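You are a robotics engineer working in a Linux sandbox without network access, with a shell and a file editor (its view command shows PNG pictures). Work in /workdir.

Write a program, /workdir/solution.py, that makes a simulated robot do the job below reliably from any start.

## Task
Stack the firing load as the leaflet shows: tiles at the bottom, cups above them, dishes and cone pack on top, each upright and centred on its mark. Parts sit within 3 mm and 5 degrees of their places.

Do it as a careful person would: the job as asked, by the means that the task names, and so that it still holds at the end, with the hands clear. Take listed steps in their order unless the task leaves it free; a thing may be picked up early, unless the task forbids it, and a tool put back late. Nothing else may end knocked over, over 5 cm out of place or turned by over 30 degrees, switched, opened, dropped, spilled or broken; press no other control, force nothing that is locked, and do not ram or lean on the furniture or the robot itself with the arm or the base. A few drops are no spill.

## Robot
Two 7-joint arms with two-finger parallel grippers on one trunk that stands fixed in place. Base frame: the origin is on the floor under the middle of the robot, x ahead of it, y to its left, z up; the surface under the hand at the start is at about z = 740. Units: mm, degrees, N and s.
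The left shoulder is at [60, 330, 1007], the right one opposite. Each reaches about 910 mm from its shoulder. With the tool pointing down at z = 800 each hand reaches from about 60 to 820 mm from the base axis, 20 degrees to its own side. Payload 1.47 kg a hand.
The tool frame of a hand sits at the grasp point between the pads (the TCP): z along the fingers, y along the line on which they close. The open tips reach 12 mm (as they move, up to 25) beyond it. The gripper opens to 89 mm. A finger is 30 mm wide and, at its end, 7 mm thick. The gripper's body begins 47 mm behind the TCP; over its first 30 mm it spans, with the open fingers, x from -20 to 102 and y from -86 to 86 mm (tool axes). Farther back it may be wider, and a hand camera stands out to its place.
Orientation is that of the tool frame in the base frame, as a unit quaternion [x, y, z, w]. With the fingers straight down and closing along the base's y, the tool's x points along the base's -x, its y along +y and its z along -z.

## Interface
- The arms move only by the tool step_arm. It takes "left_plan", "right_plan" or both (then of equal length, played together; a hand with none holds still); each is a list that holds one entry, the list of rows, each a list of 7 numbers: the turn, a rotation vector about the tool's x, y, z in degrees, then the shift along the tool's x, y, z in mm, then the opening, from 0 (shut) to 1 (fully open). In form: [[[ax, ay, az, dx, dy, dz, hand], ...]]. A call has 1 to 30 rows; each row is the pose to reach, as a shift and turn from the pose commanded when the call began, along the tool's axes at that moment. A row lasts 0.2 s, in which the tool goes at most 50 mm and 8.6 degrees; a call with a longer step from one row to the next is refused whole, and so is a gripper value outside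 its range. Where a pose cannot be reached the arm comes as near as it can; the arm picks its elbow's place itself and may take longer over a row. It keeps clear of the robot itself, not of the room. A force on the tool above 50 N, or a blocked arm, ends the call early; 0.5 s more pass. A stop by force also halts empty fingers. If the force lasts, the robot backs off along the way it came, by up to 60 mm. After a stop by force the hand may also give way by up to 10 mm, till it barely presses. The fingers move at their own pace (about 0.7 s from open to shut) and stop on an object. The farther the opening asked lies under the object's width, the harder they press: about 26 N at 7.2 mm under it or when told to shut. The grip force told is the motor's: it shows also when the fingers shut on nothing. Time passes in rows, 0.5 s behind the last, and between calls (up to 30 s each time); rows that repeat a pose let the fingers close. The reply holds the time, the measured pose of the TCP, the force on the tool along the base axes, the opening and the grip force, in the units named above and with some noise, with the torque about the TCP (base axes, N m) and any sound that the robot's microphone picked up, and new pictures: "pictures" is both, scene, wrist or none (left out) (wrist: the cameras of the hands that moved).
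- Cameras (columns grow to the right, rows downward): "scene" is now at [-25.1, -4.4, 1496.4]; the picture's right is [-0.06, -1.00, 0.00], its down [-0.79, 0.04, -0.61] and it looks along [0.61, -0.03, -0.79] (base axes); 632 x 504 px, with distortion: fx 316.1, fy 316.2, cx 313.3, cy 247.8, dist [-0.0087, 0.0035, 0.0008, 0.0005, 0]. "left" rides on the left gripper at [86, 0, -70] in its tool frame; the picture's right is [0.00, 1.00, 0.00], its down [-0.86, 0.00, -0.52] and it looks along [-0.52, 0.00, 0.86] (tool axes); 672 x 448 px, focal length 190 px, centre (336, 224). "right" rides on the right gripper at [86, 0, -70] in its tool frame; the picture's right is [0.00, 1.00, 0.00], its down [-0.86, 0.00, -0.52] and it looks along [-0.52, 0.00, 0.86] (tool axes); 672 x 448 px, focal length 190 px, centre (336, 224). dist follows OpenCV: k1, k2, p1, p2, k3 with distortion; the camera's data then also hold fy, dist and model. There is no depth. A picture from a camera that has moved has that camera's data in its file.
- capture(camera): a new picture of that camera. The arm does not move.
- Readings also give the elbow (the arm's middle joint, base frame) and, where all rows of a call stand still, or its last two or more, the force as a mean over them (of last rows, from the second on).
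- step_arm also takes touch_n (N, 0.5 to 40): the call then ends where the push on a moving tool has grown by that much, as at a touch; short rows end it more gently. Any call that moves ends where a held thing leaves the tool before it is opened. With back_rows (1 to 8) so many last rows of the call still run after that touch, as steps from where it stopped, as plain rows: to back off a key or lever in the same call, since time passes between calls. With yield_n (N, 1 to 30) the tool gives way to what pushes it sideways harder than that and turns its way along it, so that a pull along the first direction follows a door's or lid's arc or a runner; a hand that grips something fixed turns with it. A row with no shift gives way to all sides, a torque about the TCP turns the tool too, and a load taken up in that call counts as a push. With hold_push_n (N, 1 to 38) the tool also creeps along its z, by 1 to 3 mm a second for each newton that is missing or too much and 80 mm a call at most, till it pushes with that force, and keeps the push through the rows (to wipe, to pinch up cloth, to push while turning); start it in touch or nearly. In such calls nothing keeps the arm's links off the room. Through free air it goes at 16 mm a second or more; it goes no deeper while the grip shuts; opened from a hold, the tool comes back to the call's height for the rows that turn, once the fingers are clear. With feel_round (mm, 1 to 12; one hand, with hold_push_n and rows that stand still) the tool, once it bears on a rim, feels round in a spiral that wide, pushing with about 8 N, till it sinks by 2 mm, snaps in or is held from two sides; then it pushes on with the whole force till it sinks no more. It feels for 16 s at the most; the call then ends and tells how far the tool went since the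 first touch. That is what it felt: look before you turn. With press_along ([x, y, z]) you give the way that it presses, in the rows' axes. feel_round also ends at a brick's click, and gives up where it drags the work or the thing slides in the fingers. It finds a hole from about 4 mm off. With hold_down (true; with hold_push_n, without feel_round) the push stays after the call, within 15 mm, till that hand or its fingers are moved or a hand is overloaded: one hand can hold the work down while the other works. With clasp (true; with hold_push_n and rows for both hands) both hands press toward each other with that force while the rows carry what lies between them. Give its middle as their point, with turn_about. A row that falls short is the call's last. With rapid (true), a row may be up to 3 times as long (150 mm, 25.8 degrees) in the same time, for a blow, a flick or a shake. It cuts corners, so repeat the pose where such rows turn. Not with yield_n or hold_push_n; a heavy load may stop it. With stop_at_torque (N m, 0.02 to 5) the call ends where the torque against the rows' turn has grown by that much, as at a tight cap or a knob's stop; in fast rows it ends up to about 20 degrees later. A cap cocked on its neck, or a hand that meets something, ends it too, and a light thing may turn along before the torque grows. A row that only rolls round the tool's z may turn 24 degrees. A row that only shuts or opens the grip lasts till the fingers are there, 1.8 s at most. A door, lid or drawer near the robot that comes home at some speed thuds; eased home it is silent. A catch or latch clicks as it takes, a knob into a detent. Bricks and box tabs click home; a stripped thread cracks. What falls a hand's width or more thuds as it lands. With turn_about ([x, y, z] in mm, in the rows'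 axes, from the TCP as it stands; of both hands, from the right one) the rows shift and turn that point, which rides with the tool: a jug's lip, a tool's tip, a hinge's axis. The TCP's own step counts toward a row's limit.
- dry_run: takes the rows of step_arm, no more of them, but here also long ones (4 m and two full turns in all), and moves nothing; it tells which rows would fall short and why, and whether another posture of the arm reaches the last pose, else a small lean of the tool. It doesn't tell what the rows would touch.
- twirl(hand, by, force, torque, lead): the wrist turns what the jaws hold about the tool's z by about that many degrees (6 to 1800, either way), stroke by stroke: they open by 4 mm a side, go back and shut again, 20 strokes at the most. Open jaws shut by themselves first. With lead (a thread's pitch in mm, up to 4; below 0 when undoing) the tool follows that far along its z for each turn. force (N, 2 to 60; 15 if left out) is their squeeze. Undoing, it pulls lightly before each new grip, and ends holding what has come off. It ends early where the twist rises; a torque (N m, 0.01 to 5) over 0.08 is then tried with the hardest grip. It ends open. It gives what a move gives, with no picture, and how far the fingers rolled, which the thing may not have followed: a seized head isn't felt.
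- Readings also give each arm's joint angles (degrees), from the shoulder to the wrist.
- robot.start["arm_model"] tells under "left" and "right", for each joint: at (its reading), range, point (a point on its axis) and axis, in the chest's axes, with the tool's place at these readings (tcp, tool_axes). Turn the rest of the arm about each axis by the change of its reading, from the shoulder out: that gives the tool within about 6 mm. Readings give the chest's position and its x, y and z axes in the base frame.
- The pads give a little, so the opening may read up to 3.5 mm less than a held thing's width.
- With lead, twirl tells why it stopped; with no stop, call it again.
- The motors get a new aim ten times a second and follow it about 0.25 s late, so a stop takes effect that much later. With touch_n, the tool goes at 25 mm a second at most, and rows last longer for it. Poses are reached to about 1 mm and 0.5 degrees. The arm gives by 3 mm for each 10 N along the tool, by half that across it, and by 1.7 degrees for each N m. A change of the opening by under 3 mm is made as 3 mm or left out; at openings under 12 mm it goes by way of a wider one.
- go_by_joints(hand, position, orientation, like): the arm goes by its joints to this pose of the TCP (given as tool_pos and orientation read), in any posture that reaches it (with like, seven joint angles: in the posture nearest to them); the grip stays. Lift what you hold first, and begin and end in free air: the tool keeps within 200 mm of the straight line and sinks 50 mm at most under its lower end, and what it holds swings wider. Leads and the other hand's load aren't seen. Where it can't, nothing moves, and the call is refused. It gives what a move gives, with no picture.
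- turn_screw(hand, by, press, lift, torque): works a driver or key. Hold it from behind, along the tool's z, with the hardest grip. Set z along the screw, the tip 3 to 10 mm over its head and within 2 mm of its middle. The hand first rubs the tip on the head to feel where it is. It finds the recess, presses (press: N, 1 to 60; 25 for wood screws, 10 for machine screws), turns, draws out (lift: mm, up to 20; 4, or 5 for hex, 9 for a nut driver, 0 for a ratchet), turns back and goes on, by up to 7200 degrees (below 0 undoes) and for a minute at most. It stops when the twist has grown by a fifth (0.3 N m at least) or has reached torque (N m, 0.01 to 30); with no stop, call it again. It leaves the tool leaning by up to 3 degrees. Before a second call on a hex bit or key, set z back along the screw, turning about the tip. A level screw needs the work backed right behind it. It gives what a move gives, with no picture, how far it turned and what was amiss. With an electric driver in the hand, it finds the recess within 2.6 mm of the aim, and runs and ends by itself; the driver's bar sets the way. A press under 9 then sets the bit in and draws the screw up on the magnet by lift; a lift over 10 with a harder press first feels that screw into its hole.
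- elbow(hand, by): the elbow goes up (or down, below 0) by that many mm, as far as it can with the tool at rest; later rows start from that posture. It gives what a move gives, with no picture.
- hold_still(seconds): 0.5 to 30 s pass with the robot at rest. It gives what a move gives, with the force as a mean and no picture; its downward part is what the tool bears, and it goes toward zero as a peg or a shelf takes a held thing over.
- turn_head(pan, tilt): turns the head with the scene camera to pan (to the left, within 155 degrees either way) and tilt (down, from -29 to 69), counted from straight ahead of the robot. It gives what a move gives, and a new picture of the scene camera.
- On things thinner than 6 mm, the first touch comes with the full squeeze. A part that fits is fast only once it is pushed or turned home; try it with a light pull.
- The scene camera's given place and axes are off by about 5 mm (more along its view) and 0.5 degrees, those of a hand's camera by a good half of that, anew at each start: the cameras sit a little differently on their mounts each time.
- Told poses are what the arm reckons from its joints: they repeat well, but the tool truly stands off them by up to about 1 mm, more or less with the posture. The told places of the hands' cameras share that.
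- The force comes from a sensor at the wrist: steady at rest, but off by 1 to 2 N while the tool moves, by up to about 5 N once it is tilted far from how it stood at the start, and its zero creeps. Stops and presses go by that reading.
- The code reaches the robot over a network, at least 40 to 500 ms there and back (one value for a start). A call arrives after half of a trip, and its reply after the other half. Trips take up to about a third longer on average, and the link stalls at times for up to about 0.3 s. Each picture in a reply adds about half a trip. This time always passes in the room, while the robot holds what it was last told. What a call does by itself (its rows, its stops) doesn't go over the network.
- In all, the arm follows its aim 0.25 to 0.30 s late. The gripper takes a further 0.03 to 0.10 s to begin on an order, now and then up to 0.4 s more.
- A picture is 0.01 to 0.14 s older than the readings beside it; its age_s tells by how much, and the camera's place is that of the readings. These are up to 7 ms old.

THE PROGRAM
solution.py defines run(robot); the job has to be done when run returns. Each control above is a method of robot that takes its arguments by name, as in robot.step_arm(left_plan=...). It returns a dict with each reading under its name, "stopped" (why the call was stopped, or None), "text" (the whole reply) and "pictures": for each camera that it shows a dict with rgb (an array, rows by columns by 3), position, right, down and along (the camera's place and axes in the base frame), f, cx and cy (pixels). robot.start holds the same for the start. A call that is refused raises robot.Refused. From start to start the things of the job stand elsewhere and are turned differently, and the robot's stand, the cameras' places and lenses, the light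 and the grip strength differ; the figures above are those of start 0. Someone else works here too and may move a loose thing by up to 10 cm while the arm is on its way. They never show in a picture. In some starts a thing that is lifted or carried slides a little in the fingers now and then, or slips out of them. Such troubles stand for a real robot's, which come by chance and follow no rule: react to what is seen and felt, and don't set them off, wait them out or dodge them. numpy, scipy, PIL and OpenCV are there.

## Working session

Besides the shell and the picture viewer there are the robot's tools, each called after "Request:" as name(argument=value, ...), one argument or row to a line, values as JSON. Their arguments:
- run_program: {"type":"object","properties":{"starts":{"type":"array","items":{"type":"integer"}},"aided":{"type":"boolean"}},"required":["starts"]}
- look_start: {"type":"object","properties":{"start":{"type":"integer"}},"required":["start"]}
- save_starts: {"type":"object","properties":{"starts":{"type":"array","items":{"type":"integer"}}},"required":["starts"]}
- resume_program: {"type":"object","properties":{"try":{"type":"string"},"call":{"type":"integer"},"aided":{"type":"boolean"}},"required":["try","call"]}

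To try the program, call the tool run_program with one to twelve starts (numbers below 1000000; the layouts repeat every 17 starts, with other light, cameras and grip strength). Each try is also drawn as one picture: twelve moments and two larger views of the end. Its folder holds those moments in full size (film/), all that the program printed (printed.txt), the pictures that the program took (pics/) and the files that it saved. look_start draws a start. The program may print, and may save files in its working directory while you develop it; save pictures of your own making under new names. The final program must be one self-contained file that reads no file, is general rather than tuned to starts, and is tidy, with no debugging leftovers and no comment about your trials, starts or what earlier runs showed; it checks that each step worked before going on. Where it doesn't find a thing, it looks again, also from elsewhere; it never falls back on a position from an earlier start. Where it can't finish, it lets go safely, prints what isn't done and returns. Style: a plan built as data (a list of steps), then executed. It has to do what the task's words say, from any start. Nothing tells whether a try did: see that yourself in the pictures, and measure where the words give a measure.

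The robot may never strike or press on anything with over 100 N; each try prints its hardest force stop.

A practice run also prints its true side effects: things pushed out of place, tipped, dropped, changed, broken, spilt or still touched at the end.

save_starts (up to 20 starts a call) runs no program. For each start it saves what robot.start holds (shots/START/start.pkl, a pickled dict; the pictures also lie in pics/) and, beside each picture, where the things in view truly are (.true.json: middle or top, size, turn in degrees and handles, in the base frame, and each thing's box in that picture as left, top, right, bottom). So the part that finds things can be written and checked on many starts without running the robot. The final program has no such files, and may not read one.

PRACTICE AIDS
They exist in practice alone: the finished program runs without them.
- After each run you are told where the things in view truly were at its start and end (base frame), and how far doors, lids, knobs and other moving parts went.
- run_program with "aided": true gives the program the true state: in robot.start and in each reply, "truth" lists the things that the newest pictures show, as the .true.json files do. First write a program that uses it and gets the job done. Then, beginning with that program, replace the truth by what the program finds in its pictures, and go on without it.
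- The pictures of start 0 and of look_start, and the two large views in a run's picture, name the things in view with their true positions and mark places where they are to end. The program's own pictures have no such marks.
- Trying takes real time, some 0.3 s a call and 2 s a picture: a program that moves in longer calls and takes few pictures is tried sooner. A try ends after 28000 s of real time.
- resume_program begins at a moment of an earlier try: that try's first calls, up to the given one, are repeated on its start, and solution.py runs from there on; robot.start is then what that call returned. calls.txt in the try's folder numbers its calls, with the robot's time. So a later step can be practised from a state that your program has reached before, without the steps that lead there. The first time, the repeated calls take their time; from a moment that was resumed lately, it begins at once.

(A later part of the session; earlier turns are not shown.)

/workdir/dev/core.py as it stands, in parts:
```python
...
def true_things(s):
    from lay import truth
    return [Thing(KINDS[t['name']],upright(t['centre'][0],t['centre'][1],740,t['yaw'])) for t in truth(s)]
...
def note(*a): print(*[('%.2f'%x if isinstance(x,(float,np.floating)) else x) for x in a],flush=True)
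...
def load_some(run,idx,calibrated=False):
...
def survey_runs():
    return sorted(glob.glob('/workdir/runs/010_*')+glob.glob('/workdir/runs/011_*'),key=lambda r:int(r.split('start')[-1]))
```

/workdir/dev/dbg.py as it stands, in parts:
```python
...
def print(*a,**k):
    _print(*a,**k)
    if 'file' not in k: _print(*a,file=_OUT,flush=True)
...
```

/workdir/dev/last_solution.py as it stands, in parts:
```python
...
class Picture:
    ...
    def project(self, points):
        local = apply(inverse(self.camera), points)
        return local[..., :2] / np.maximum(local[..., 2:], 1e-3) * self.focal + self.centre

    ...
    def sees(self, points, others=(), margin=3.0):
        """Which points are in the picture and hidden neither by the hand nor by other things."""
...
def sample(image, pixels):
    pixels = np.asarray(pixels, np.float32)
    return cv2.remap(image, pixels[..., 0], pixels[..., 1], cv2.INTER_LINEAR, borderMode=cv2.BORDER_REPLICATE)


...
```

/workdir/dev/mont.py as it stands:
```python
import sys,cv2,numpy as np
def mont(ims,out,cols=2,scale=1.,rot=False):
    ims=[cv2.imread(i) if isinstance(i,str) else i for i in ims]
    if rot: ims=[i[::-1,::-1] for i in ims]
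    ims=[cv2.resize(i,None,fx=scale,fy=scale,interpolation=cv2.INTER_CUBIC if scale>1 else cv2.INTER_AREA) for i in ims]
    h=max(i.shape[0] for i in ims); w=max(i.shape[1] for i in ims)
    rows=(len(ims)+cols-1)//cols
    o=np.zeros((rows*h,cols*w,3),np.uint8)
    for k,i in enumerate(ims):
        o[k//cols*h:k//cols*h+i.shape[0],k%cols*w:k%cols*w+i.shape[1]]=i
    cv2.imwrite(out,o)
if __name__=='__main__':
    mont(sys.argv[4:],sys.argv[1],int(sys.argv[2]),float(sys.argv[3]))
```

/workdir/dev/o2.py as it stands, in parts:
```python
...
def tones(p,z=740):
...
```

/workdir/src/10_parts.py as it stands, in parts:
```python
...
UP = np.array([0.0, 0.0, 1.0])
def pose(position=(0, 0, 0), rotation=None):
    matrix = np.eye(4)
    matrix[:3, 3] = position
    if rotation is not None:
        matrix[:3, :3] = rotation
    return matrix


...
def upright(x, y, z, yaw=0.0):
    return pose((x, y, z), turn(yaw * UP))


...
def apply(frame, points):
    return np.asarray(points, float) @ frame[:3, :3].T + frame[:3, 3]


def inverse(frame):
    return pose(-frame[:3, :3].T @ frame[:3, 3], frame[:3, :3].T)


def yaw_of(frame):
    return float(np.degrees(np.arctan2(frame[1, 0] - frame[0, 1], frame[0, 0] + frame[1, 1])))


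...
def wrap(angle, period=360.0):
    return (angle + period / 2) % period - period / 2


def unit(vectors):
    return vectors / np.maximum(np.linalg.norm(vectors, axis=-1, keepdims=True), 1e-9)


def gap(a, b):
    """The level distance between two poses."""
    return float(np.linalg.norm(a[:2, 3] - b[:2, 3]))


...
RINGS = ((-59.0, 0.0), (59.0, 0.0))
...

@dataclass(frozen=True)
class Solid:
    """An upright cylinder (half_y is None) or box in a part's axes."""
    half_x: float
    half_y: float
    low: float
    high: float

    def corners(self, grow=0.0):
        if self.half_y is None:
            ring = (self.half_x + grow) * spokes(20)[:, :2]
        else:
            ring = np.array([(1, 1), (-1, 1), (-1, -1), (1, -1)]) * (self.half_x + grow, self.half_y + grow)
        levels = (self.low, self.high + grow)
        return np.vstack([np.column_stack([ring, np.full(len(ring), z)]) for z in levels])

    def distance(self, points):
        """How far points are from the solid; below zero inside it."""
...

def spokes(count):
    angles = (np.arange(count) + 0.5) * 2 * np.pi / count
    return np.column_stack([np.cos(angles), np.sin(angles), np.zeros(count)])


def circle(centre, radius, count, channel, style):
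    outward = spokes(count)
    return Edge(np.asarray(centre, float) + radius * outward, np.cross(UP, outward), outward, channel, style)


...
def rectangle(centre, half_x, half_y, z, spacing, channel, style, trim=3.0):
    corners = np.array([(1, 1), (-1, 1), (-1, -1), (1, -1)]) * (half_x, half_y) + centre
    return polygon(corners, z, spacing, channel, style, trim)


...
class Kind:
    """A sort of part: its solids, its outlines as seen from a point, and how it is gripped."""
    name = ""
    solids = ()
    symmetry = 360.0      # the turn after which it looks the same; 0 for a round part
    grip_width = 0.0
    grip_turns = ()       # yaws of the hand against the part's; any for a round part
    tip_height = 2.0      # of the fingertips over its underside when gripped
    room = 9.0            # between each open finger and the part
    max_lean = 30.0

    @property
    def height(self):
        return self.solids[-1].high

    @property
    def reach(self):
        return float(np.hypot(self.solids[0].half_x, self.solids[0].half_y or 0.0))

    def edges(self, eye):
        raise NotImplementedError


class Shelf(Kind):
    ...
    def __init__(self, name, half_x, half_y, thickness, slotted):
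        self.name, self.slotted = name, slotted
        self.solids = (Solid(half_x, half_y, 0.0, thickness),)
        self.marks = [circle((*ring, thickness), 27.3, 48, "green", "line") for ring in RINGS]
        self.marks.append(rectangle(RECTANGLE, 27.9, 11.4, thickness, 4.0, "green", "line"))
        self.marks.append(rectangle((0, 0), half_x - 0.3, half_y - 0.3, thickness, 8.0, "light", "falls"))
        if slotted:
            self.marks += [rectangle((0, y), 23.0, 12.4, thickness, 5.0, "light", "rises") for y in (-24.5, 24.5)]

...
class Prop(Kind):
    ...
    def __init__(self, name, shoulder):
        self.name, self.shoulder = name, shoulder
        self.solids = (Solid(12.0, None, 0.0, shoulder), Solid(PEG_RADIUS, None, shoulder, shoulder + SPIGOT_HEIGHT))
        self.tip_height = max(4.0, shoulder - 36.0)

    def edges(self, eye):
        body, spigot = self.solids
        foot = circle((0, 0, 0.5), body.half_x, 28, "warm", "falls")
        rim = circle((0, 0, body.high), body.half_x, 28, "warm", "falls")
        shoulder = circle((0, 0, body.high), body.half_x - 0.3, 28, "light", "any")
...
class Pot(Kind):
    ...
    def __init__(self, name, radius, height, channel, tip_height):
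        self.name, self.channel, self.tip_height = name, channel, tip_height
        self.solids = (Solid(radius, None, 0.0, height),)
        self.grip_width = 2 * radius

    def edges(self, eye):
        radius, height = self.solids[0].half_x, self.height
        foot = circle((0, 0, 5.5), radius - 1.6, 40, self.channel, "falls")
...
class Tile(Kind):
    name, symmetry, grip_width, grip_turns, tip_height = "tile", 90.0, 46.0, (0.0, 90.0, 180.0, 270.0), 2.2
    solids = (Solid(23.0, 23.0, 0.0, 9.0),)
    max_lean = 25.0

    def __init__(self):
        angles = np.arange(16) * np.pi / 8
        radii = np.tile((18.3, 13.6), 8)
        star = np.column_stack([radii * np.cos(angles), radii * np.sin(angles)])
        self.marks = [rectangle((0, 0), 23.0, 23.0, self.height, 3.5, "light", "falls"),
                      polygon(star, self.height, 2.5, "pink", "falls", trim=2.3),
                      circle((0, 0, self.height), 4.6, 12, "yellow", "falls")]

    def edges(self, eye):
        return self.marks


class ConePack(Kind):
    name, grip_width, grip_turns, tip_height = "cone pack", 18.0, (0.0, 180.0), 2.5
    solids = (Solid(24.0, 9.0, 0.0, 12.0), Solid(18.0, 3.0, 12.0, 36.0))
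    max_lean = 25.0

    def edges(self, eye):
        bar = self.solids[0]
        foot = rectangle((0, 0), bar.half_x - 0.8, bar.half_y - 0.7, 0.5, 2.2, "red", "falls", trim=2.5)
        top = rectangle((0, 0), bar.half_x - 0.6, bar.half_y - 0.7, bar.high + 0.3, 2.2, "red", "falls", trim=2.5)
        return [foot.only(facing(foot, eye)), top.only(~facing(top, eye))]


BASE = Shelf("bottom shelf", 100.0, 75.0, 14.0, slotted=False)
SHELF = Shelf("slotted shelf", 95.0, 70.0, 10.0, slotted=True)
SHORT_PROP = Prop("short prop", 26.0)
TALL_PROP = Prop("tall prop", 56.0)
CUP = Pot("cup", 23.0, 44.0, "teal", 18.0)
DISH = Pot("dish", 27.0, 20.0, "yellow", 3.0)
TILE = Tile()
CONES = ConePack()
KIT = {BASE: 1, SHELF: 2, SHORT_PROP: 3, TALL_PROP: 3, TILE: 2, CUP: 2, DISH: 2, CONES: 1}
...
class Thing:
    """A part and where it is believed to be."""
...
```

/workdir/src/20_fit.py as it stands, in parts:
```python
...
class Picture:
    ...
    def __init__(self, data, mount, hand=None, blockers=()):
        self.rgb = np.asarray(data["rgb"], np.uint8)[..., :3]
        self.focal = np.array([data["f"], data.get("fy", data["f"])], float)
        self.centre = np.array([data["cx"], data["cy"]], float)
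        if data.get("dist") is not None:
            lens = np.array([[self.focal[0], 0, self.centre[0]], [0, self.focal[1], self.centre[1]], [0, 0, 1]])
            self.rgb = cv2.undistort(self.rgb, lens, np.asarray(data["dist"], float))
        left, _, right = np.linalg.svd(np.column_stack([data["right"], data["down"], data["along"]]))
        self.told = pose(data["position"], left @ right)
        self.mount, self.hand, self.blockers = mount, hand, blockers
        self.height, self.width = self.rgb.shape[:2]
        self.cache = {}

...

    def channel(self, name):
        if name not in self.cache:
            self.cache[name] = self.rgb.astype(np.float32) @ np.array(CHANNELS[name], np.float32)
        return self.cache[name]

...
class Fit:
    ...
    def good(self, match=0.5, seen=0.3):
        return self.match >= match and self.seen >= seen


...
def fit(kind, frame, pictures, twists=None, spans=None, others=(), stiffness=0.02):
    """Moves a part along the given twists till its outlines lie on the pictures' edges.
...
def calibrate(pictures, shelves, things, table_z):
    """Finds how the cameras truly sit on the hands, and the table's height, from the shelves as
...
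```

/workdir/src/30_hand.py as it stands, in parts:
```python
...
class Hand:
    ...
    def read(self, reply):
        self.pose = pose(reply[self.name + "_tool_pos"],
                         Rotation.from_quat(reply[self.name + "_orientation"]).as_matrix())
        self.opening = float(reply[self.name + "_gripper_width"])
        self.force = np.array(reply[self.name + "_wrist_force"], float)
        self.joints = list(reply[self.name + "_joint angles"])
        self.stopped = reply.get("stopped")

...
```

View /workdir/dev/a.png

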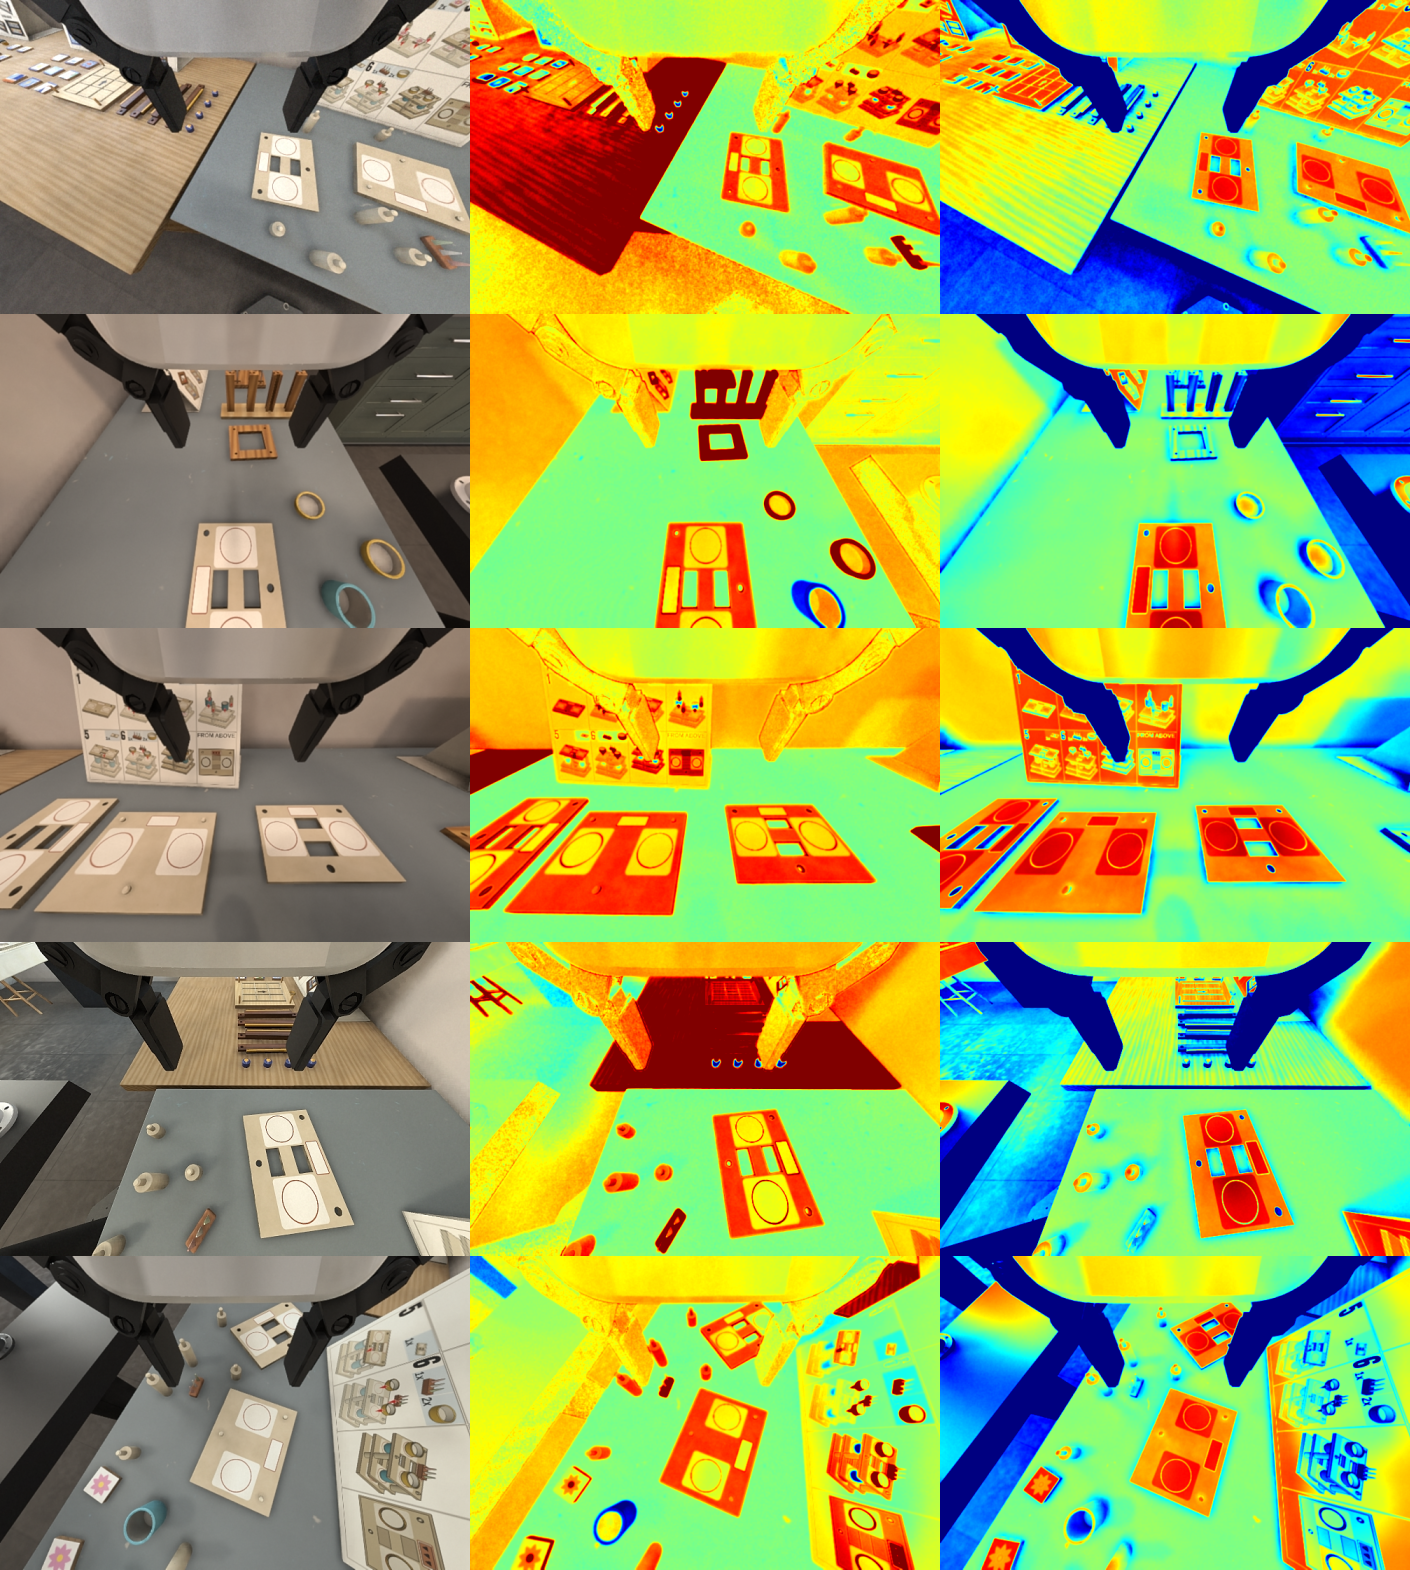

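```bash
cd /workdir; cat > dev/o3.py <<'E'
import sys; sys.path.insert(0,'/workdir/dev')
from core import *
from o2 import tones
import collections
D=collections.defaultdict(list)
ring=lambda r,z,n=8:spokes(n)*r+(0,0,z)
PT={SHELF:{'clay':[(0,-35-20,10),(85,-60,10),(-85,-60,10),(50,55,10),(-50,55,10)],'white':[(59,0,10),(-59,0,10)],'rect':[(0,53,10)],'slot':[(0,24,10),(0,-24,10)],'out':[(0,85,10),(110,0,10),(0,-85,10),(-110,0,10)]},
TILE:{'pink':ring(9,9),'corner':ring(26,9,4)},CUP:{'rim':ring(21,44),'mid':[(0,0,44)]},DISH:{'rim':ring(25,20),'mid':[(0,0,20)]},
CONES:{'bar':[(-20,0,5),(20,0,5),(7,0,4),(-7,0,4)],'-x':[(-15,0,19)],'+x':[(15,0,19)],'0':[(0,0,19)]},TALL_PROP:{'low':[(0,0,5)],'mid':[(0,0,25)],'hi':[(0,0,50)]}}
for run in survey_runs():
    P,H=load_some(run,range(12))
    T=true_things(int(run.split('start')[-1]))
    for p in P:
        f=tones(p)
        for t in T:
            if np.linalg.norm(p.eye-t.pose[:3,3])>450: continue
            for n,pts in PT.get(t.kind,{}).items():
                w=apply(t.pose,pts); v=p.sees(w,[o for o in T if o is not t])
                if v.any(): D[t.kind.name,n]+=list(sample(f,p.project(w[v])[None])[0])
for k,v in D.items():
    q=np.percentile(v,[5,20,50,80,95],axis=0); print('%-28s'%(k,),len(v),'a',q[:,0],'b',q[:,1],'l',q[:,2])
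E
time python3 dev/o3.py 2>&1 | grep -v Warn
```

```text
('slotted shelf', 'clay')    827 a [0.17 0.25 0.26 0.28 0.33] b [0.01 0.02 0.02 0.03 0.03] l [-0.59  0.25  0.37  0.41  0.44]
('slotted shelf', 'white')   337 a [0.04 0.07 0.1  0.12 0.13] b [-0.01 -0.01 -0.    0.    0.01] l [0.47 0.54 0.6  0.64 0.68]
('slotted shelf', 'rect')    165 a [0.03 0.08 0.1  0.12 0.14] b [-0.01 -0.01 -0.    0.    0.01] l [0.48 0.54 0.59 0.63 0.67]
('slotted shelf', 'slot')    338 a [-0.01 -0.    0.01  0.03  0.21] b [-0.01 -0.    0.    0.01  0.02] l [-0.49 -0.21 -0.09 -0.01  0.06]
('slotted shelf', 'out')     666 a [-0.01 -0.01 -0.    0.    0.01] b [-0.01 -0.   -0.    0.    0.01] l [-0.09 -0.03  0.    0.03  0.05]
('tall prop', 'low')         257 a [0.15 0.21 0.26 0.3  0.32] b [0.01 0.01 0.02 0.03 0.03] l [-0.33 -0.23 -0.1   0.1   0.28]
('tall prop', 'mid')         253 a [0.16 0.22 0.26 0.3  0.33] b [0.01 0.01 0.02 0.03 0.03] l [-0.13 -0.05  0.04  0.24  0.35]
('tall prop', 'hi')          227 a [0.19 0.22 0.24 0.29 0.34] b [0.01 0.01 0.02 0.02 0.03] l [-0.16  0.04  0.21  0.32  0.41]
('cone pack', 'bar')         320 a [0.22 0.39 0.57 0.61 0.65] b [-0.09 -0.06 -0.04 -0.03  0.04] l [-0.62 -0.35 -0.23 -0.15 -0.04]
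('cone pack', '-x')          80 a [0.18 0.28 0.38 0.45 0.55] b [-0.1  -0.09 -0.08 -0.06 -0.05] l [-0.46 -0.33 -0.2  -0.05 -0.  ]
('cone pack', '+x')          79 a [0.11 0.18 0.26 0.35 0.47] b [-0.02  0.02  0.05  0.07  0.08] l [-0.38 -0.25 -0.17 -0.05  0.06]
('cone pack', '0')           77 a [0.12 0.17 0.25 0.32 0.47] b [-0.04 -0.03 -0.02 -0.01  0.02] l [-0.38 -0.24 -0.13  0.03  0.12]
('tile', 'pink')             1296 a [0.13 0.19 0.21 0.24 0.37] b [-0.24 -0.23 -0.21 -0.16 -0.04] l [0.28 0.31 0.34 0.37 0.46]
('tile', 'corner')           640 a [0.02 0.06 0.08 0.09 0.11] b [-0.02 -0.02 -0.01 -0.01  0.  ] l [-0.01  0.45  0.54  0.58  0.61]
('cup', 'rim')               1560 a [-0.36 -0.3  -0.23 -0.09  0.09] b [0.   0.04 0.08 0.11 0.13] l [-0.45 -0.16  0.05  0.18  0.27]
('cup', 'mid')               195 a [0.07 0.11 0.15 0.17 0.21] b [-0.02 -0.01  0.    0.01  0.02] l [-0.79 -0.65 -0.5  -0.34 -0.23]
('dish', 'rim')              894 a [0.11 0.34 0.52 0.64 0.78] b [0.   0.06 0.11 0.15 0.21] l [-0.35 -0.11  0.08  0.18  0.25]
('dish', 'mid')              110 a [0.11 0.12 0.13 0.15 0.16] b [-0.01 -0.01 -0.   -0.    0.  ] l [-0.03  0.14  0.24  0.29  0.33]
real	0m13.474s
user	0m13.309s
sys	0m0.288s
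```

```bash
cd /workdir; python3 - <<'E'
p='src/10_parts.py'; s=open(p).read()
s=s.replace('''

@dataclass(frozen=True)
class Solid:''','''
# Colours, as ranges of warmth, greenness and lightness: logarithms, against the bare table's.
COLOURS = {
    "table": ((-0.07, 0.07), (-0.035, 0.035), (-0.8, 0.25)),
    "clay": ((0.12, 0.43), (-0.02, 0.06), (-0.8, 0.7)),
    "white": ((-0.04, 0.18), (-0.05, 0.04), (0.3, 9.0)),
    "teal": ((-9.0, -0.07), (0.0, 9.0), (-9.0, 9.0)),
    "yellow": ((0.34, 9.0), (0.055, 9.0), (-9.0, 9.0)),
    "brick": ((0.36, 0.8), (-0.12, 0.0), (-0.9, 0.2)),
    "pink": ((0.05, 0.6), (-9.0, -0.06), (-0.6, 9.0)),
    "green": ((-9.0, 0.5), (0.03, 9.0), (-9.0, 9.0)),
    "pale": ((-0.1, 0.45), (-0.1, 0.1), (-0.1, 9.0)),
}
COLOUR_BLUR = (0.02, 0.008, 0.05)


@dataclass(frozen=True)
class Solid:''',1)
s=s.replace('''def spokes(count):''','''@dataclass
class Patch:
    """Level points in a part's axes that show a colour; with a weight below zero, that don't."""
    colour: str
    weight: float
    points: np.ndarray


def area(xs, ys, z):
    return np.stack(np.meshgrid(xs, ys, [z]), -1).reshape(-1, 3).astype(float)


def ring(radius, z, count=20):
    return radius * spokes(count) + z * UP


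def spokes(count):''',1)
s=s.replace('''    """A sort of part: its solids, its outlines as seen from a point, and how it is gripped."""
    name = ""
    solids = ()
''','''    """A sort of part: its solids, colours and outlines, and how it is gripped."""
    name = ""
    solids = ()
    patches = ()
''')
s=s.replace('''        self.marks = [circle((*ring, thickness), 27.3, 48, "green", "line") for ring in RINGS]
''','''        slots = area((-14, 0, 14), (-28, -21, 21, 28), thickness)
        self.patches = (
            Patch("white", 0.2, area((-78, -59, -40, 40, 59, 78), (-16, 0, 16), thickness)),
            Patch("white", 0.15, area((-20, -10, 0, 10, 20), (49, 57), thickness)),
            Patch("clay", 0.15, area((-22, -14, 14, 22), (-49, -57), thickness)),
            Patch("clay", 0.2, area((-90, -62, -44, 44, 62, 90), (-64, -44, 44, 64), thickness)),
            Patch("table" if slotted else "clay", 0.15, slots),
            Patch("table", 0.15, rectangle((0, 0), half_x + 9, half_y + 9, thickness, 15.0, "", "").points))
        self.marks = [circle((*centre, thickness), 27.3, 48, "green", "line") for centre in RINGS]
''')
s=s.replace('''        self.tip_height = max(4.0, shoulder - 36.0)
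''','''        self.tip_height = max(4.0, shoulder - 36.0)
        levels = (4.0, shoulder / 2, shoulder - 2.0)
        self.patches = ([Patch("clay", weight, ring(7.0, z, 8)) for z, weight in zip(levels, (0.4, 0.3, 0.6))]
                        + [Patch("clay", -0.35, ring(21.0, z)) for z in levels]
                        + [Patch("clay", -0.3, ring(7.0, shoulder + 28.0, 8))])
''')
s=s.replace('''        self.grip_width = 2 * radius
''','''        self.grip_width = 2 * radius
        self.patches = (Patch(channel, 1.3, ring(radius - 2.0, height)), Patch(channel, -1.0, ring(8.0, height, 8)),
                        Patch(channel, -0.4, ring(radius + 12.0, height)))
''')
s=s.replace('''    solids = (Solid(23.0, 23.0, 0.0, 9.0),)
''','''    solids = (Solid(23.0, 23.0, 0.0, 9.0),)
    patches = (Patch("pink", 0.6, ring(9.5, 9.0)), Patch("white", 0.4, area((-18, 18), (-18, 18), 9.0)),
               Patch("white", -0.4, rectangle((0, 0), 28.0, 28.0, 9.0, 8.0, "", "").points))
''')
s=s.replace('''Solid(18.0, 3.0, 12.0, 36.0))
''','''Solid(18.0, 3.0, 12.0, 36.0))
    patches = (Patch("brick", 1.1, area(np.linspace(-20, 20, 9), (-5, 5), 6.0)),
               Patch("brick", -1.1, rectangle((0, 0), 32.0, 17.0, 6.0, 6.0, "", "").points),
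               Patch("pink", 0.1, area((-15,), (0,), 19.0)), Patch("green", 0.1, area((15,), (0,), 19.0)))
''')
open(p,'w').write(s)
E
cat > src/40_find.py <<'E'
# ------------------------------------------------------------------------------------------
# Finding the parts on the table
# ------------------------------------------------------------------------------------------

CELL = 2.0
MAP_CORNER = np.array([200.0, -720.0])
MAP_SIZE = (420, 720)       # cells along x and y
TALL = 350.0                # taken as the height of whatever can't be seen over


def to_cells(points):
    return (points[..., :2] - MAP_CORNER) / CELL


def blur(image, sigma):
    return cv2.GaussianBlur(image, (0, 0), sigma).reshape(image.shape)


def tones(picture, on_table):
    """Warmth, greenness and lightness of each pixel against those of the bare table round it."""
    logs = np.log(blur(picture.rgb.astype(np.float32), 0.7) + 8)
    full = logs @ np.array([(1, -0.5, 1 / 3), (0, 1, 1 / 3), (-1, -0.5, 1 / 3)], np.float32)
    small, on_table = full[2::4, 2::4], on_table[2::4, 2::4]
    shown = small[on_table] if on_table.any() else small.reshape(-1, 3)
    shown = shown[shown[:, 2] > np.median(shown[:, 2]) - 0.5]
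    bare = usual = np.median(shown[shown[:, 0] <= np.percentile(shown[:, 0], 60)], axis=0)
    for spread in ((0.08, 0.025, 0.25), (0.05, 0.02, 0.2), (0.05, 0.02, 0.2)):
        trust = (on_table * np.exp(-0.5 * (((small - bare) / spread) ** 2).sum(-1))).astype(np.float32)[..., None]
        total, weight = (blur(image, 7) + 0.05 * blur(image, 25) for image in (trust * small, trust))
        bare = (total + 0.002 * usual) / (weight + 0.002)
    return full - cv2.resize(bare, (picture.width, picture.height))


class Survey:
    """Pictures from several sides, merged into level maps of how much each spot shows a colour."""

    def __init__(self, pictures, table_z, known=()):
        self.pictures, self.table_z = pictures, table_z
        self.things, self.layers = [], {}
        self.weights, self.tones = [], []
        for picture in pictures:
            pixels = np.stack(np.meshgrid(np.arange(picture.width), np.arange(picture.height)), -1)
            ground = picture.ground(pixels, table_z)
            weight = (unit(ground - picture.eye)[..., 2] ** 2).astype(np.float32)
            for frame, solid in picture.blockers:
                picture.blank(weight, apply(frame, solid.corners()))
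            on_table = (weight > 0) & (np.abs(ground[..., :2] - (605.0, 0.0)) < (295.0, 600.0)).all(-1)
            self.weights.append(weight)
            self.tones.append(tones(picture, on_table))
        for thing in known:
            self.explain(thing)

    def explain(self, thing):
        """Takes a thing as found: its pixels tell nothing more."""
        self.things.append(thing)
        self.layers = {}
        for picture, weight in zip(self.pictures, self.weights):
            for solid in thing.kind.solids:
                picture.blank(weight, apply(thing.pose, solid.corners(2.0)))

    def merged(self, images, z):
        to_base = np.array([(CELL, 0, MAP_CORNER[0]), (0, CELL, MAP_CORNER[1]), (0, 0, z), (0, 0, 1)])
        return sum(cv2.warpPerspective(image, picture.lens @ inverse(picture.camera)[:3] @ to_base, MAP_SIZE,
                                       flags=cv2.INTER_LINEAR | cv2.WARP_INVERSE_MAP)
                   for picture, image in zip(self.pictures, images))

    def layer(self, colour, z):
        if (colour, z) not in self.layers:
            low, high = np.array(COLOURS[colour], np.float32).T
            softness = 4 * np.array(COLOUR_BLUR, np.float32)
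            shares = (np.clip(np.minimum(t - low, high - t) / softness + 0.5, 0, 1) for t in self.tones)
            shown = [w * s[..., 0] * s[..., 1] * s[..., 2] for w, s in zip(self.weights, shares)]
            self.layers[colour, z] = self.merged(shown, z) / (self.merged(self.weights, z) + 0.05)
        return self.layers[colour, z]

    def likeness(self, kind, z):
        """For each cell, how much it looks like a part standing there at best, and at which yaw."""
        best, yaws = np.full(MAP_SIZE[::-1], -9.0, np.float32), np.zeros(MAP_SIZE[::-1], np.float32)
        half = int(max(np.linalg.norm(patch.points[:, :2], axis=1).max() for patch in kind.patches) / CELL) + 1
        for yaw in np.arange(0.0, kind.symmetry or 1.0, 6.0):
            kernels = {}
            for patch in kind.patches:
                kernel = kernels.setdefault((patch.colour, z + patch.points[0, 2]), np.zeros((2 * half + 1,) * 2))
                cells = np.round(apply(upright(0, 0, 0, yaw), patch.points) / CELL).astype(int) + half
                np.add.at(kernel, (cells[:, 1], cells[:, 0]), patch.weight / len(cells))
            score = sum(cv2.filter2D(self.layer(*key), -1, kernel) for key, kernel in kernels.items())
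            yaws[score > best] = yaw
            best = np.maximum(best, score)
        return blur(best, 0.7), yaws

    def find(self, kind, count, z):
        """Up to so many parts of a kind that stand at that height."""
        found = []
        if count <= 0:
            return found
        score, yaws = self.likeness(kind, z)
        for _ in range(count + 3):
            row, column = np.unravel_index(score.argmax(), score.shape)
            if len(found) == count or score[row, column] < kind.least_likeness:
                note("  next", kind.name, score[row, column], MAP_CORNER + CELL * np.array([column, row]))  # DBG
                break
            frame = upright(*(MAP_CORNER + CELL * np.array([column, row])), z, yaws[row, column])
            near = sorted(self.pictures, key=lambda picture: gap(picture.camera, frame))[:6]
            result = fit(kind, frame, near, spans=(5.0, 5.0, 5.0), others=self.things)
            note("  found", kind.name, score[row, column], result.pose[:3, 3], yaw_of(result.pose), result.match, result.seen)  # DBG
            cv2.circle(score, (int(column), int(row)), int(1.8 * kind.solids[0].narrow / CELL), -9.0, -1)
            if result.good(0.3, 0.3) and not any(overlap(kind, result.pose, other) for other in self.things):
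                found.append(Thing(kind, result.pose))
                self.explain(found[-1])
        return found

    def bulk(self):
        """How high, at most, whatever is not explained stands over the table."""
        unseen = self.merged(self.weights, self.table_z) < 0.02
        for picture in self.pictures:
            pass
        heights = np.zeros(MAP_SIZE[::-1], np.float32)
        taken = np.ones(heights.shape, bool)
        for level, above in zip((0.0, 15.0, 30.0, 55.0, 90.0), (15.0, 30.0, 55.0, 90.0, TALL)):
            z = self.table_z + level
            weight = self.merged(self.weights, z)
            other = weight / (weight + 0.05) - self.layer("table", z)
            taken &= blur(other, 1.5) > 0.62
            heights[taken] = above
        pale = blur(self.layer("pale", self.table_z) * (heights > 0), 8) > 0.35 * blur(np.float32(heights > 0), 8)
        return np.where(pale, heights, np.minimum(heights, 40.0))


def overlap(kind, frame, other):
    """Whether a part standing there would be inside another thing."""
    middle = apply(inverse(other.pose) @ frame, kind.solids[0].high / 2 * UP)
    return other.kind.solids[0].distance(middle) < min(0.8 * kind.solids[0].narrow, kind.solids[0].high / 2 - 2.0)


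class Table:
    def __init__(self):
        self.z = 740.0
        self.things = []
        self.bulk = np.zeros(MAP_SIZE[::-1], np.float32)

    def others(self, *things):
        return [t for t in self.things if t not in things]


E
python3 - <<'E'
p='/workdir/src/10_parts.py'; s=open(p).read()
s=s.replace('''    def corners(self, grow=0.0):
        if self.half_y is None:
            ring = (self.half_x + grow) * spokes(20)[:, :2]
        else:
            ring = np.array([(1, 1), (-1, 1), (-1, -1), (1, -1)]) * (self.half_x + grow, self.half_y + grow)
        levels = (self.low, self.high + grow)
        return np.vstack([np.column_stack([ring, np.full(len(ring), z)]) for z in levels])
''','''    @property
    def narrow(self):
        return self.half_y or self.half_x

    def corners(self, grow=0.0):
        levels = (self.low, self.high + grow)
        if self.half_y is None:
            return np.vstack([ring(self.half_x + grow, z) for z in levels])
        x, y = self.half_x + grow, self.half_y + grow
        return np.vstack([area((-x, x), (-y, y), z) for z in levels])
''')
s=s.replace('''    patches = ()
''','''    patches = ()
    least_likeness = 0.2
''')
open(p,'w').write(s)
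p='/workdir/src/20_fit.py'; s=open(p).read()
s=s.replace('''        if data.get("dist") is not None:
            lens = np.array([[self.focal[0], 0, self.centre[0]], [0, self.focal[1], self.centre[1]], [0, 0, 1]])
            self.rgb = cv2.undistort(self.rgb, lens, np.asarray(data["dist"], float))
''','''        self.lens = np.array([[self.focal[0], 0, self.centre[0]], [0, self.focal[1], self.centre[1]], [0, 0, 1]])
        if data.get("dist") is not None:
            self.rgb = cv2.undistort(self.rgb, self.lens, np.asarray(data["dist"], float))
''')
s=s.replace('''    def channel(self, name):''','''    def blank(self, image, corners):
        """Sets to zero the pixels on which a convex body with these corners shows."""
        if apply(inverse(self.camera), corners)[:, 2].min() > 5.0:
            cv2.fillConvexPoly(image, cv2.convexHull(np.round(self.project(corners)).astype(np.int32)), 0)

    def channel(self, name):''')
open(p,'w').write(s)
E
cat > dev/det.py <<'E'
import sys; sys.path.insert(0,'/workdir/dev')
from core import *
import core,time,collections
cv2.setNumThreads(1)
log=[]
core.note=lambda *a:log.append(a)
runs=survey_runs()
if len(sys.argv)>1: runs=runs[int(sys.argv[1])::int(sys.argv[2])]
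for run in runs:
    P,H=load_some(run,range(12)); s=int(run.split('start')[-1]); T=true_things(s%17)
    t0=time.process_time(); log.clear()
    S=Survey(P,740.); sh=S.find(BASE,1,740.)+S.find(SHELF,2,740.)
    z=calibrate(P,sh,sh,740.)
    S=Survey(P,z,sh)
    for k in (CUP,DISH,TILE,CONES,TALL_PROP,SHORT_PROP): S.find(k,KIT[k],z)
    B=S.bulk()
    print('==',s,'z %.1f'%z,len(S.things),'%.1fs'%(time.process_time()-t0))
    for k in KIT:
        out=[]
        for a in log:
            if a[1]!=k.name: continue
            if a[0]=='  found':
                t=min((t for t in T if t.kind is k),key=lambda t:np.linalg.norm(t.pose[:3,3]-a[3]))
                out.append('%.2f m%.2f d%.1f'%(a[2],a[5],np.linalg.norm((t.pose[:3,3]-a[3])[:2]))+(' y%.0f'%wrap(a[4]-yaw_of(t.pose),k.symmetry) if k.symmetry else ''))
            else: out.append('next %.2f'%a[2])
        print('   %-14s'%k.name,' | '.join(out))
    im=cv2.applyColorMap(np.clip(B*2,0,255).astype(np.uint8),cv2.COLORMAP_JET)
    for t in S.things: cv2.polylines(im,[cv2.convexHull(to_cells(apply(t.pose,t.kind.solids[0].corners())).astype(np.int32))],True,(255,255,255))
    cv2.imwrite('dev/bulk%02d.png'%s,im.transpose(1,0,2)[::-1,::-1])
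E
export OMP_NUM_THREADS=1 OPENBLAS_NUM_THREADS=1; (python3 dev/det.py 0 2 > dev/d0.txt 2>&1 &  python3 dev/det.py 1 2 > dev/d1.txt 2>&1; wait); cat dev/d0.txt dev/d1.txt
```

```text
== 1 z 740.5 16 20.7s
   bottom shelf   0.92 m0.49 d1.9 y-1 | next 0.83
   slotted shelf  0.94 m0.43 d1.7 y-0 | 0.92 m0.41 d0.7 y0 | next 0.50
   short prop     1.04 m0.91 d0.6 | 1.02 m0.95 d0.6 | 1.01 m0.92 d0.5 | next 0.41
   tall prop      0.95 m0.94 d0.4 | 0.94 m0.93 d0.6 | 0.93 m0.90 d0.7 | next 0.49
   tile           0.98 m1.00 d1.4 y-0 | 0.98 m0.91 d1.1 y0 | next 0.49
   cup            1.14 m0.90 d1.5 | 1.10 m0.84 d0.5 | next 0.26
   dish           1.16 m0.96 d1.1 | 1.13 m0.86 d0.8 | next 0.47
   cone pack      1.09 m0.81 d1.4 y1 | next 0.72
== 3 z 740.4 16 18.7s
   bottom shelf   0.93 m0.31 d6.4 y-1 | next 0.82
   slotted shelf  0.88 m0.47 d3.9 y0 | 0.84 m0.34 d5.2 y0 | next 0.52
   short prop     1.06 m0.92 d0.4 | 1.06 m0.93 d1.1 | 1.05 m0.87 d0.7 | next 0.51
   tall prop      0.99 m0.91 d0.4 | 0.95 m0.84 d0.4 | 0.94 m0.95 d0.7 | next 0.73
   tile           0.98 m0.91 d0.3 y-1 | 0.98 m0.98 d0.5 y-1 | next 0.39
   cup            1.14 m0.72 d0.8 | 1.09 m0.75 d1.0 | next 0.22
   dish           1.14 m0.69 d0.8 | 1.12 m0.71 d0.3 | next 0.52
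   cone pack      1.08 m0.91 d0.5 y0 | next 0.90
== 5 z 741.1 15 15.4s
   bottom shelf   0.92 m0.27 d1.6 y-1 | 0.82 m0.29 d381.9 y167 | 0.81 m0.24 d265.8 y82 | 0.61 m0.14 d324.4 y-63
   slotted shelf  0.91 m0.50 d0.7 y-1 | 0.82 m0.32 d5.6 y-0 | next 0.75
   short prop     1.05 m0.82 d0.6 | 0.92 m0.82 d0.8 | 0.82 m0.93 d0.4 | next 0.71
   tall prop      0.95 m0.80 d0.3 | 0.94 m0.85 d0.3 | 0.93 m0.84 d1.6 | next 0.64
   tile           0.97 m0.99 d1.4 y-0 | 0.96 m0.81 d2.5 y-0 | next 0.39
   cup            1.13 m0.80 d1.1 | 1.12 m0.75 d1.7 | next 0.27
   dish           1.16 m0.81 d1.1 | 1.11 m0.68 d1.8 | next 0.52
   cone pack      0.93 m0.98 d0.6 y1 | next 0.88
== 7 z 740.4 16 18.8s
   bottom shelf   0.95 m0.36 d0.7 y1 | next 0.82
   slotted shelf  0.92 m0.62 d2.6 y0 | 0.89 m0.45 d4.7 y0 | next 0.56
   short prop     1.07 m0.93 d0.5 | 1.07 m0.97 d0.2 | 1.04 m0.81 d0.7 | next 0.49
   tall prop      0.97 m0.99 d0.3 | 0.96 m0.91 d0.1 | 0.95 m0.93 d0.6 | next 0.77
   tile           0.99 m0.93 d0.7 y0 | 0.98 m0.95 d0.5 y-0 | next 0.45
   cup            1.13 m0.93 d0.9 | 1.12 m0.91 d0.3 | next 0.23
   dish           1.17 m0.85 d0.8 | 1.16 m0.94 d0.8 | next 0.45
   cone pack      0.94 m0.59 d0.9 y2 | next 0.86
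== 9 z 740.2 16 16.5s
   bottom shelf   0.94 m0.41 d2.3 y-1 | next 0.82
   slotted shelf  0.93 m0.44 d1.2 y-1 | 0.92 m0.38 d1.7 y1 | next 0.57
   short prop     1.06 m0.92 d1.5 | 1.06 m0.89 d0.6 | 1.02 m0.95 d0.6 | next 0.44
   tall prop      0.97 m0.89 d0.7 | 0.92 m0.88 d0.3 | 0.83 m0.91 d0.9 | next 0.70
   tile           0.98 m0.97 d0.6 y-0 | 0.97 m0.99 d0.3 y-0 | next 0.50
   cup            1.08 m0.94 d0.5 | 1.07 m0.83 d0.2 | next 0.21
   dish           1.10 m1.00 d0.4 | 1.09 m1.00 d0.9 | next 0.49
   cone pack      1.01 m0.76 d0.3 y0 | next 0.72
== 11 z 740.5 16 15.1s
   bottom shelf   0.88 m0.72 d0.5 y1 | next 0.80
   slotted shelf  0.88 m0.50 d2.6 y-0 | 0.84 m0.94 d1.3 y0 | next 0.56
   short prop     1.04 m0.95 d0.3 | 1.03 m0.89 d0.9 | 0.70 m0.62 d55.3 | next 0.45
   tall prop      0.93 m0.94 d0.6 | 0.91 m0.95 d0.9 | 0.88 m0.45 d134.3 | next 0.74
   tile           0.98 m0.94 d0.3 y-1 | 0.96 m0.93 d0.4 y0 | next 0.32
   cup            1.10 m0.93 d1.3 | 1.06 m0.89 d1.3 | next 0.21
   dish           1.16 m1.00 d1.3 | 1.14 m0.94 d0.8 | next 0.62
   cone pack      1.03 m0.83 d1.9 y-1 | next 0.72
== 13 z 740.7 16 15.0s
   bottom shelf   0.95 m0.56 d0.7 y0 | next 0.84
   slotted shelf  0.91 m0.48 d1.9 y-0 | 0.88 m0.84 d1.3 y1 | next 0.57
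   short prop     1.07 m0.91 d0.9 | 1.01 m0.95 d1.4 | 1.01 m0.86 d0.6 | next 0.42
   tall prop      0.94 m0.90 d1.4 | 0.92 m0.93 d1.4 | 0.92 m0.85 d1.4 | next 0.76
   tile           0.99 m0.88 d1.2 y0 | 0.96 m0.86 d0.9 y1 | next 0.46
   cup            1.14 m0.87 d0.9 | 1.10 m0.92 d0.3 | next 0.36
   dish           1.15 m0.90 d1.1 | 1.13 m0.89 d1.2 | next 0.56
   cone pack      1.09 m0.76 d1.3 y0 | next 0.83
== 15 z 740.0 16 16.2s
   bottom shelf   0.95 m0.54 d2.5 y-0 | next 0.84
   slotted shelf  0.92 m0.46 d3.2 y-0 | 0.91 m0.75 d1.2 y-1 | next 0.54
   short prop     1.09 m0.93 d0.2 | 1.06 m0.94 d0.7 | 1.06 m0.95 d0.6 | next 0.49
   tall prop      0.95 m0.92 d0.8 | 0.95 m0.86 d0.7 | 0.92 m0.93 d1.0 | next 0.71
   tile           0.98 m1.00 d0.5 y0 | 0.98 m0.97 d0.6 y-0 | next 0.42
   cup            1.12 m0.97 d0.5 | 1.10 m0.91 d1.0 | next 0.22
   dish           1.14 m1.00 d0.6 | 1.14 m0.99 d0.6 | next 0.55
   cone pack      0.97 m0.80 d0.7 y-0 | next 0.87
== 2 z 741.0 16 18.3s
   bottom shelf   0.94 m0.30 d5.3 y0 | next 0.83
   slotted shelf  0.91 m0.53 d1.7 y0 | 0.86 m0.38 d3.7 y0 | next 0.55
   short prop     1.07 m0.89 d0.5 | 1.06 m0.92 d1.0 | 1.06 m0.95 d0.5 | next 0.49
   tall prop      0.96 m0.86 d0.6 | 0.94 m0.87 d0.2 | 0.93 m0.93 d0.8 | next 0.76
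   tile           0.98 m0.98 d0.6 y-1 | 0.97 m1.00 d1.0 y-0 | next 0.41
   cup            1.12 m0.80 d0.6 | 1.09 m0.88 d1.1 | next 0.23
   dish           1.16 m0.93 d1.5 | 1.14 m0.93 d1.3 | next 0.59
   cone pack      1.02 m0.79 d1.4 y0 | next 0.80
== 4 z 740.2 16 18.4s
   bottom shelf   0.96 m0.65 d0.8 y0 | next 0.85
   slotted shelf  0.93 m0.46 d2.1 y0 | 0.93 m0.83 d0.2 y0 | next 0.55
   short prop     1.07 m0.89 d0.5 | 1.06 m0.95 d0.7 | 1.05 m0.89 d0.4 | next 0.54
   tall prop      0.95 m0.92 d0.4 | 0.93 m0.87 d1.0 | 0.73 m0.94 d0.3 | next 0.69
   tile           0.98 m1.00 d1.3 y-0 | 0.97 m0.97 d0.8 y-0 | next 0.13
   cup            1.14 m0.74 d0.6 | 1.08 m0.87 d0.9 | next 0.22
   dish           1.15 m0.93 d1.8 | 1.11 m0.98 d1.6 | next 0.38
   cone pack      1.06 m0.71 d1.5 y-2 | next 0.57
== 6 z 739.5 15 16.4s
   bottom shelf   0.92 m0.33 d3.3 y0 | next 0.82
   slotted shelf  0.90 m0.41 d5.6 y-0 | 0.84 m0.28 d4.3 y0 | 0.51 m0.16 d121.9 y-28 | 0.48 m0.09 d122.2 y-179 | 0.48 m0.13 d141.2 y162
   short prop     1.05 m0.91 d0.9 | 1.04 m0.87 d0.8 | 0.82 m0.83 d0.6 | next 0.64
   tall prop      0.96 m0.96 d0.5 | 0.95 m0.88 d0.2 | 0.94 m0.91 d0.5 | next 0.72
   tile           0.97 m0.86 d1.1 y-0 | 0.97 m0.90 d0.6 y0 | next 0.37
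   cup            1.09 m0.84 d0.3 | 1.09 m0.74 d0.2 | next 0.22
   dish           1.16 m1.00 d1.0 | 1.15 m0.96 d1.1 | next 0.57
   cone pack      1.10 m0.86 d2.2 y-1 | next 0.87
== 8 z 740.2 16 17.9s
   bottom shelf   0.95 m0.47 d0.5 y-0 | next 0.83
   slotted shelf  0.95 m0.76 d1.1 y-1 | 0.85 m0.59 d6.8 y0 | next 0.51
   short prop     1.06 m0.91 d0.4 | 1.05 m0.94 d0.8 | 1.02 m0.93 d0.3 | next 0.62
   tall prop      0.96 m0.89 d1.3 | 0.96 m0.98 d0.2 | 0.80 m0.98 d0.5 | next 0.67
   tile           0.98 m0.87 d0.2 y0 | 0.97 m0.90 d0.3 y1 | next 0.41
   cup            1.09 m0.90 d1.1 | 1.07 m0.85 d0.9 | next 0.24
   dish           1.17 m1.00 d0.8 | 1.16 m0.98 d0.7 | next 0.45
   cone pack      1.07 m0.93 d1.6 y-0 | next 0.87
== 10 z 740.5 16 18.6s
   bottom shelf   0.95 m0.38 d1.8 y0 | next 0.82
   slotted shelf  0.92 m0.58 d1.4 y0 | 0.92 m0.31 d4.1 y-1 | next 0.57
   short prop     1.07 m0.96 d0.4 | 1.01 m0.94 d0.3 | 0.90 m0.91 d0.4 | next 0.46
   tall prop      0.95 m0.87 d0.4 | 0.93 m0.98 d0.3 | 0.88 m0.88 d0.4 | next 0.74
   tile           0.96 m1.00 d1.0 y0 | 0.96 m1.00 d1.0 y0 | next 0.38
   cup            1.15 m0.88 d1.0 | 1.09 m0.91 d1.1 | next 0.23
   dish           1.18 m0.97 d1.9 | 1.13 m0.94 d1.0 | next 0.53
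   cone pack      1.00 m0.86 d1.6 y-0 | next 0.76
== 12 z 740.0 16 15.0s
   bottom shelf   0.96 m0.61 d0.8 y-0 | next 0.85
   slotted shelf  0.93 m0.46 d0.5 y0 | 0.92 m0.68 d1.7 y0 | next 0.53
   short prop     1.07 m0.93 d0.7 | 1.06 m0.98 d0.2 | 1.04 m0.97 d0.4 | next 0.44
   tall prop      0.95 m0.92 d0.8 | 0.94 m0.98 d0.5 | 0.81 m0.96 d0.7 | next 0.68
   tile           0.98 m0.94 d0.5 y-0 | 0.98 m0.96 d0.8 y0 | next 0.40
   cup            1.15 m0.88 d0.6 | 1.07 m0.87 d0.1 | next 0.23
   dish           1.17 m0.79 d1.1 | 1.13 m0.84 d1.2 | next 0.55
   cone pack      1.11 m0.84 d0.3 y-1 | next 0.86
== 14 z 740.3 16 15.1s
   bottom shelf   0.97 m0.71 d0.6 y-0 | next 0.82
   slotted shelf  0.93 m0.86 d1.8 y0 | 0.93 m0.63 d1.0 y-0 | next 0.56
   short prop     1.07 m0.92 d0.6 | 1.01 m0.81 d0.9 | 0.96 m0.88 d0.4 | next 0.44
   tall prop      0.97 m0.91 d0.7 | 0.91 m0.82 d0.9 | 0.90 m0.84 d0.7 | next 0.74
   tile           0.99 m0.95 d1.0 y-0 | 0.98 m0.87 d0.3 y1 | next 0.48
   cup            1.13 m0.89 d0.9 | 1.10 m0.81 d0.9 | next 0.22
   dish           1.16 m0.91 d1.5 | 1.15 m0.88 d1.6 | next 0.51
   cone pack      1.09 m0.74 d0.9 y-0 | next 0.60
== 16 z 740.6 16 15.5s
   bottom shelf   0.95 m0.41 d0.2 y0 | next 0.83
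   slotted shelf  0.94 m0.43 d4.6 y0 | 0.92 m0.86 d0.6 y-0 | next 0.54
   short prop     1.06 m0.97 d0.5 | 1.06 m0.92 d1.2 | 1.04 m0.90 d1.0 | next 0.48
   tall prop      0.97 m0.96 d1.1 | 0.95 m0.94 d0.2 | 0.91 m0.87 d1.4 | next 0.60
   tile           0.97 m0.78 d0.3 y0 | 0.96 m1.00 d0.8 y0 | next 0.49
   cup            1.10 m0.96 d0.4 | 1.10 m0.82 d0.8 | next 0.22
   dish           1.13 m0.97 d0.2 | 1.09 m0.93 d0.5 | next 0.58
   cone pack      1.02 m0.74 d1.0 y-2 | next 0.76
```

```bash
cd /workdir; python3 dev/mont.py dev/a.png 4 0.5 dev/bulk*.png
```

```text
(no output)
```

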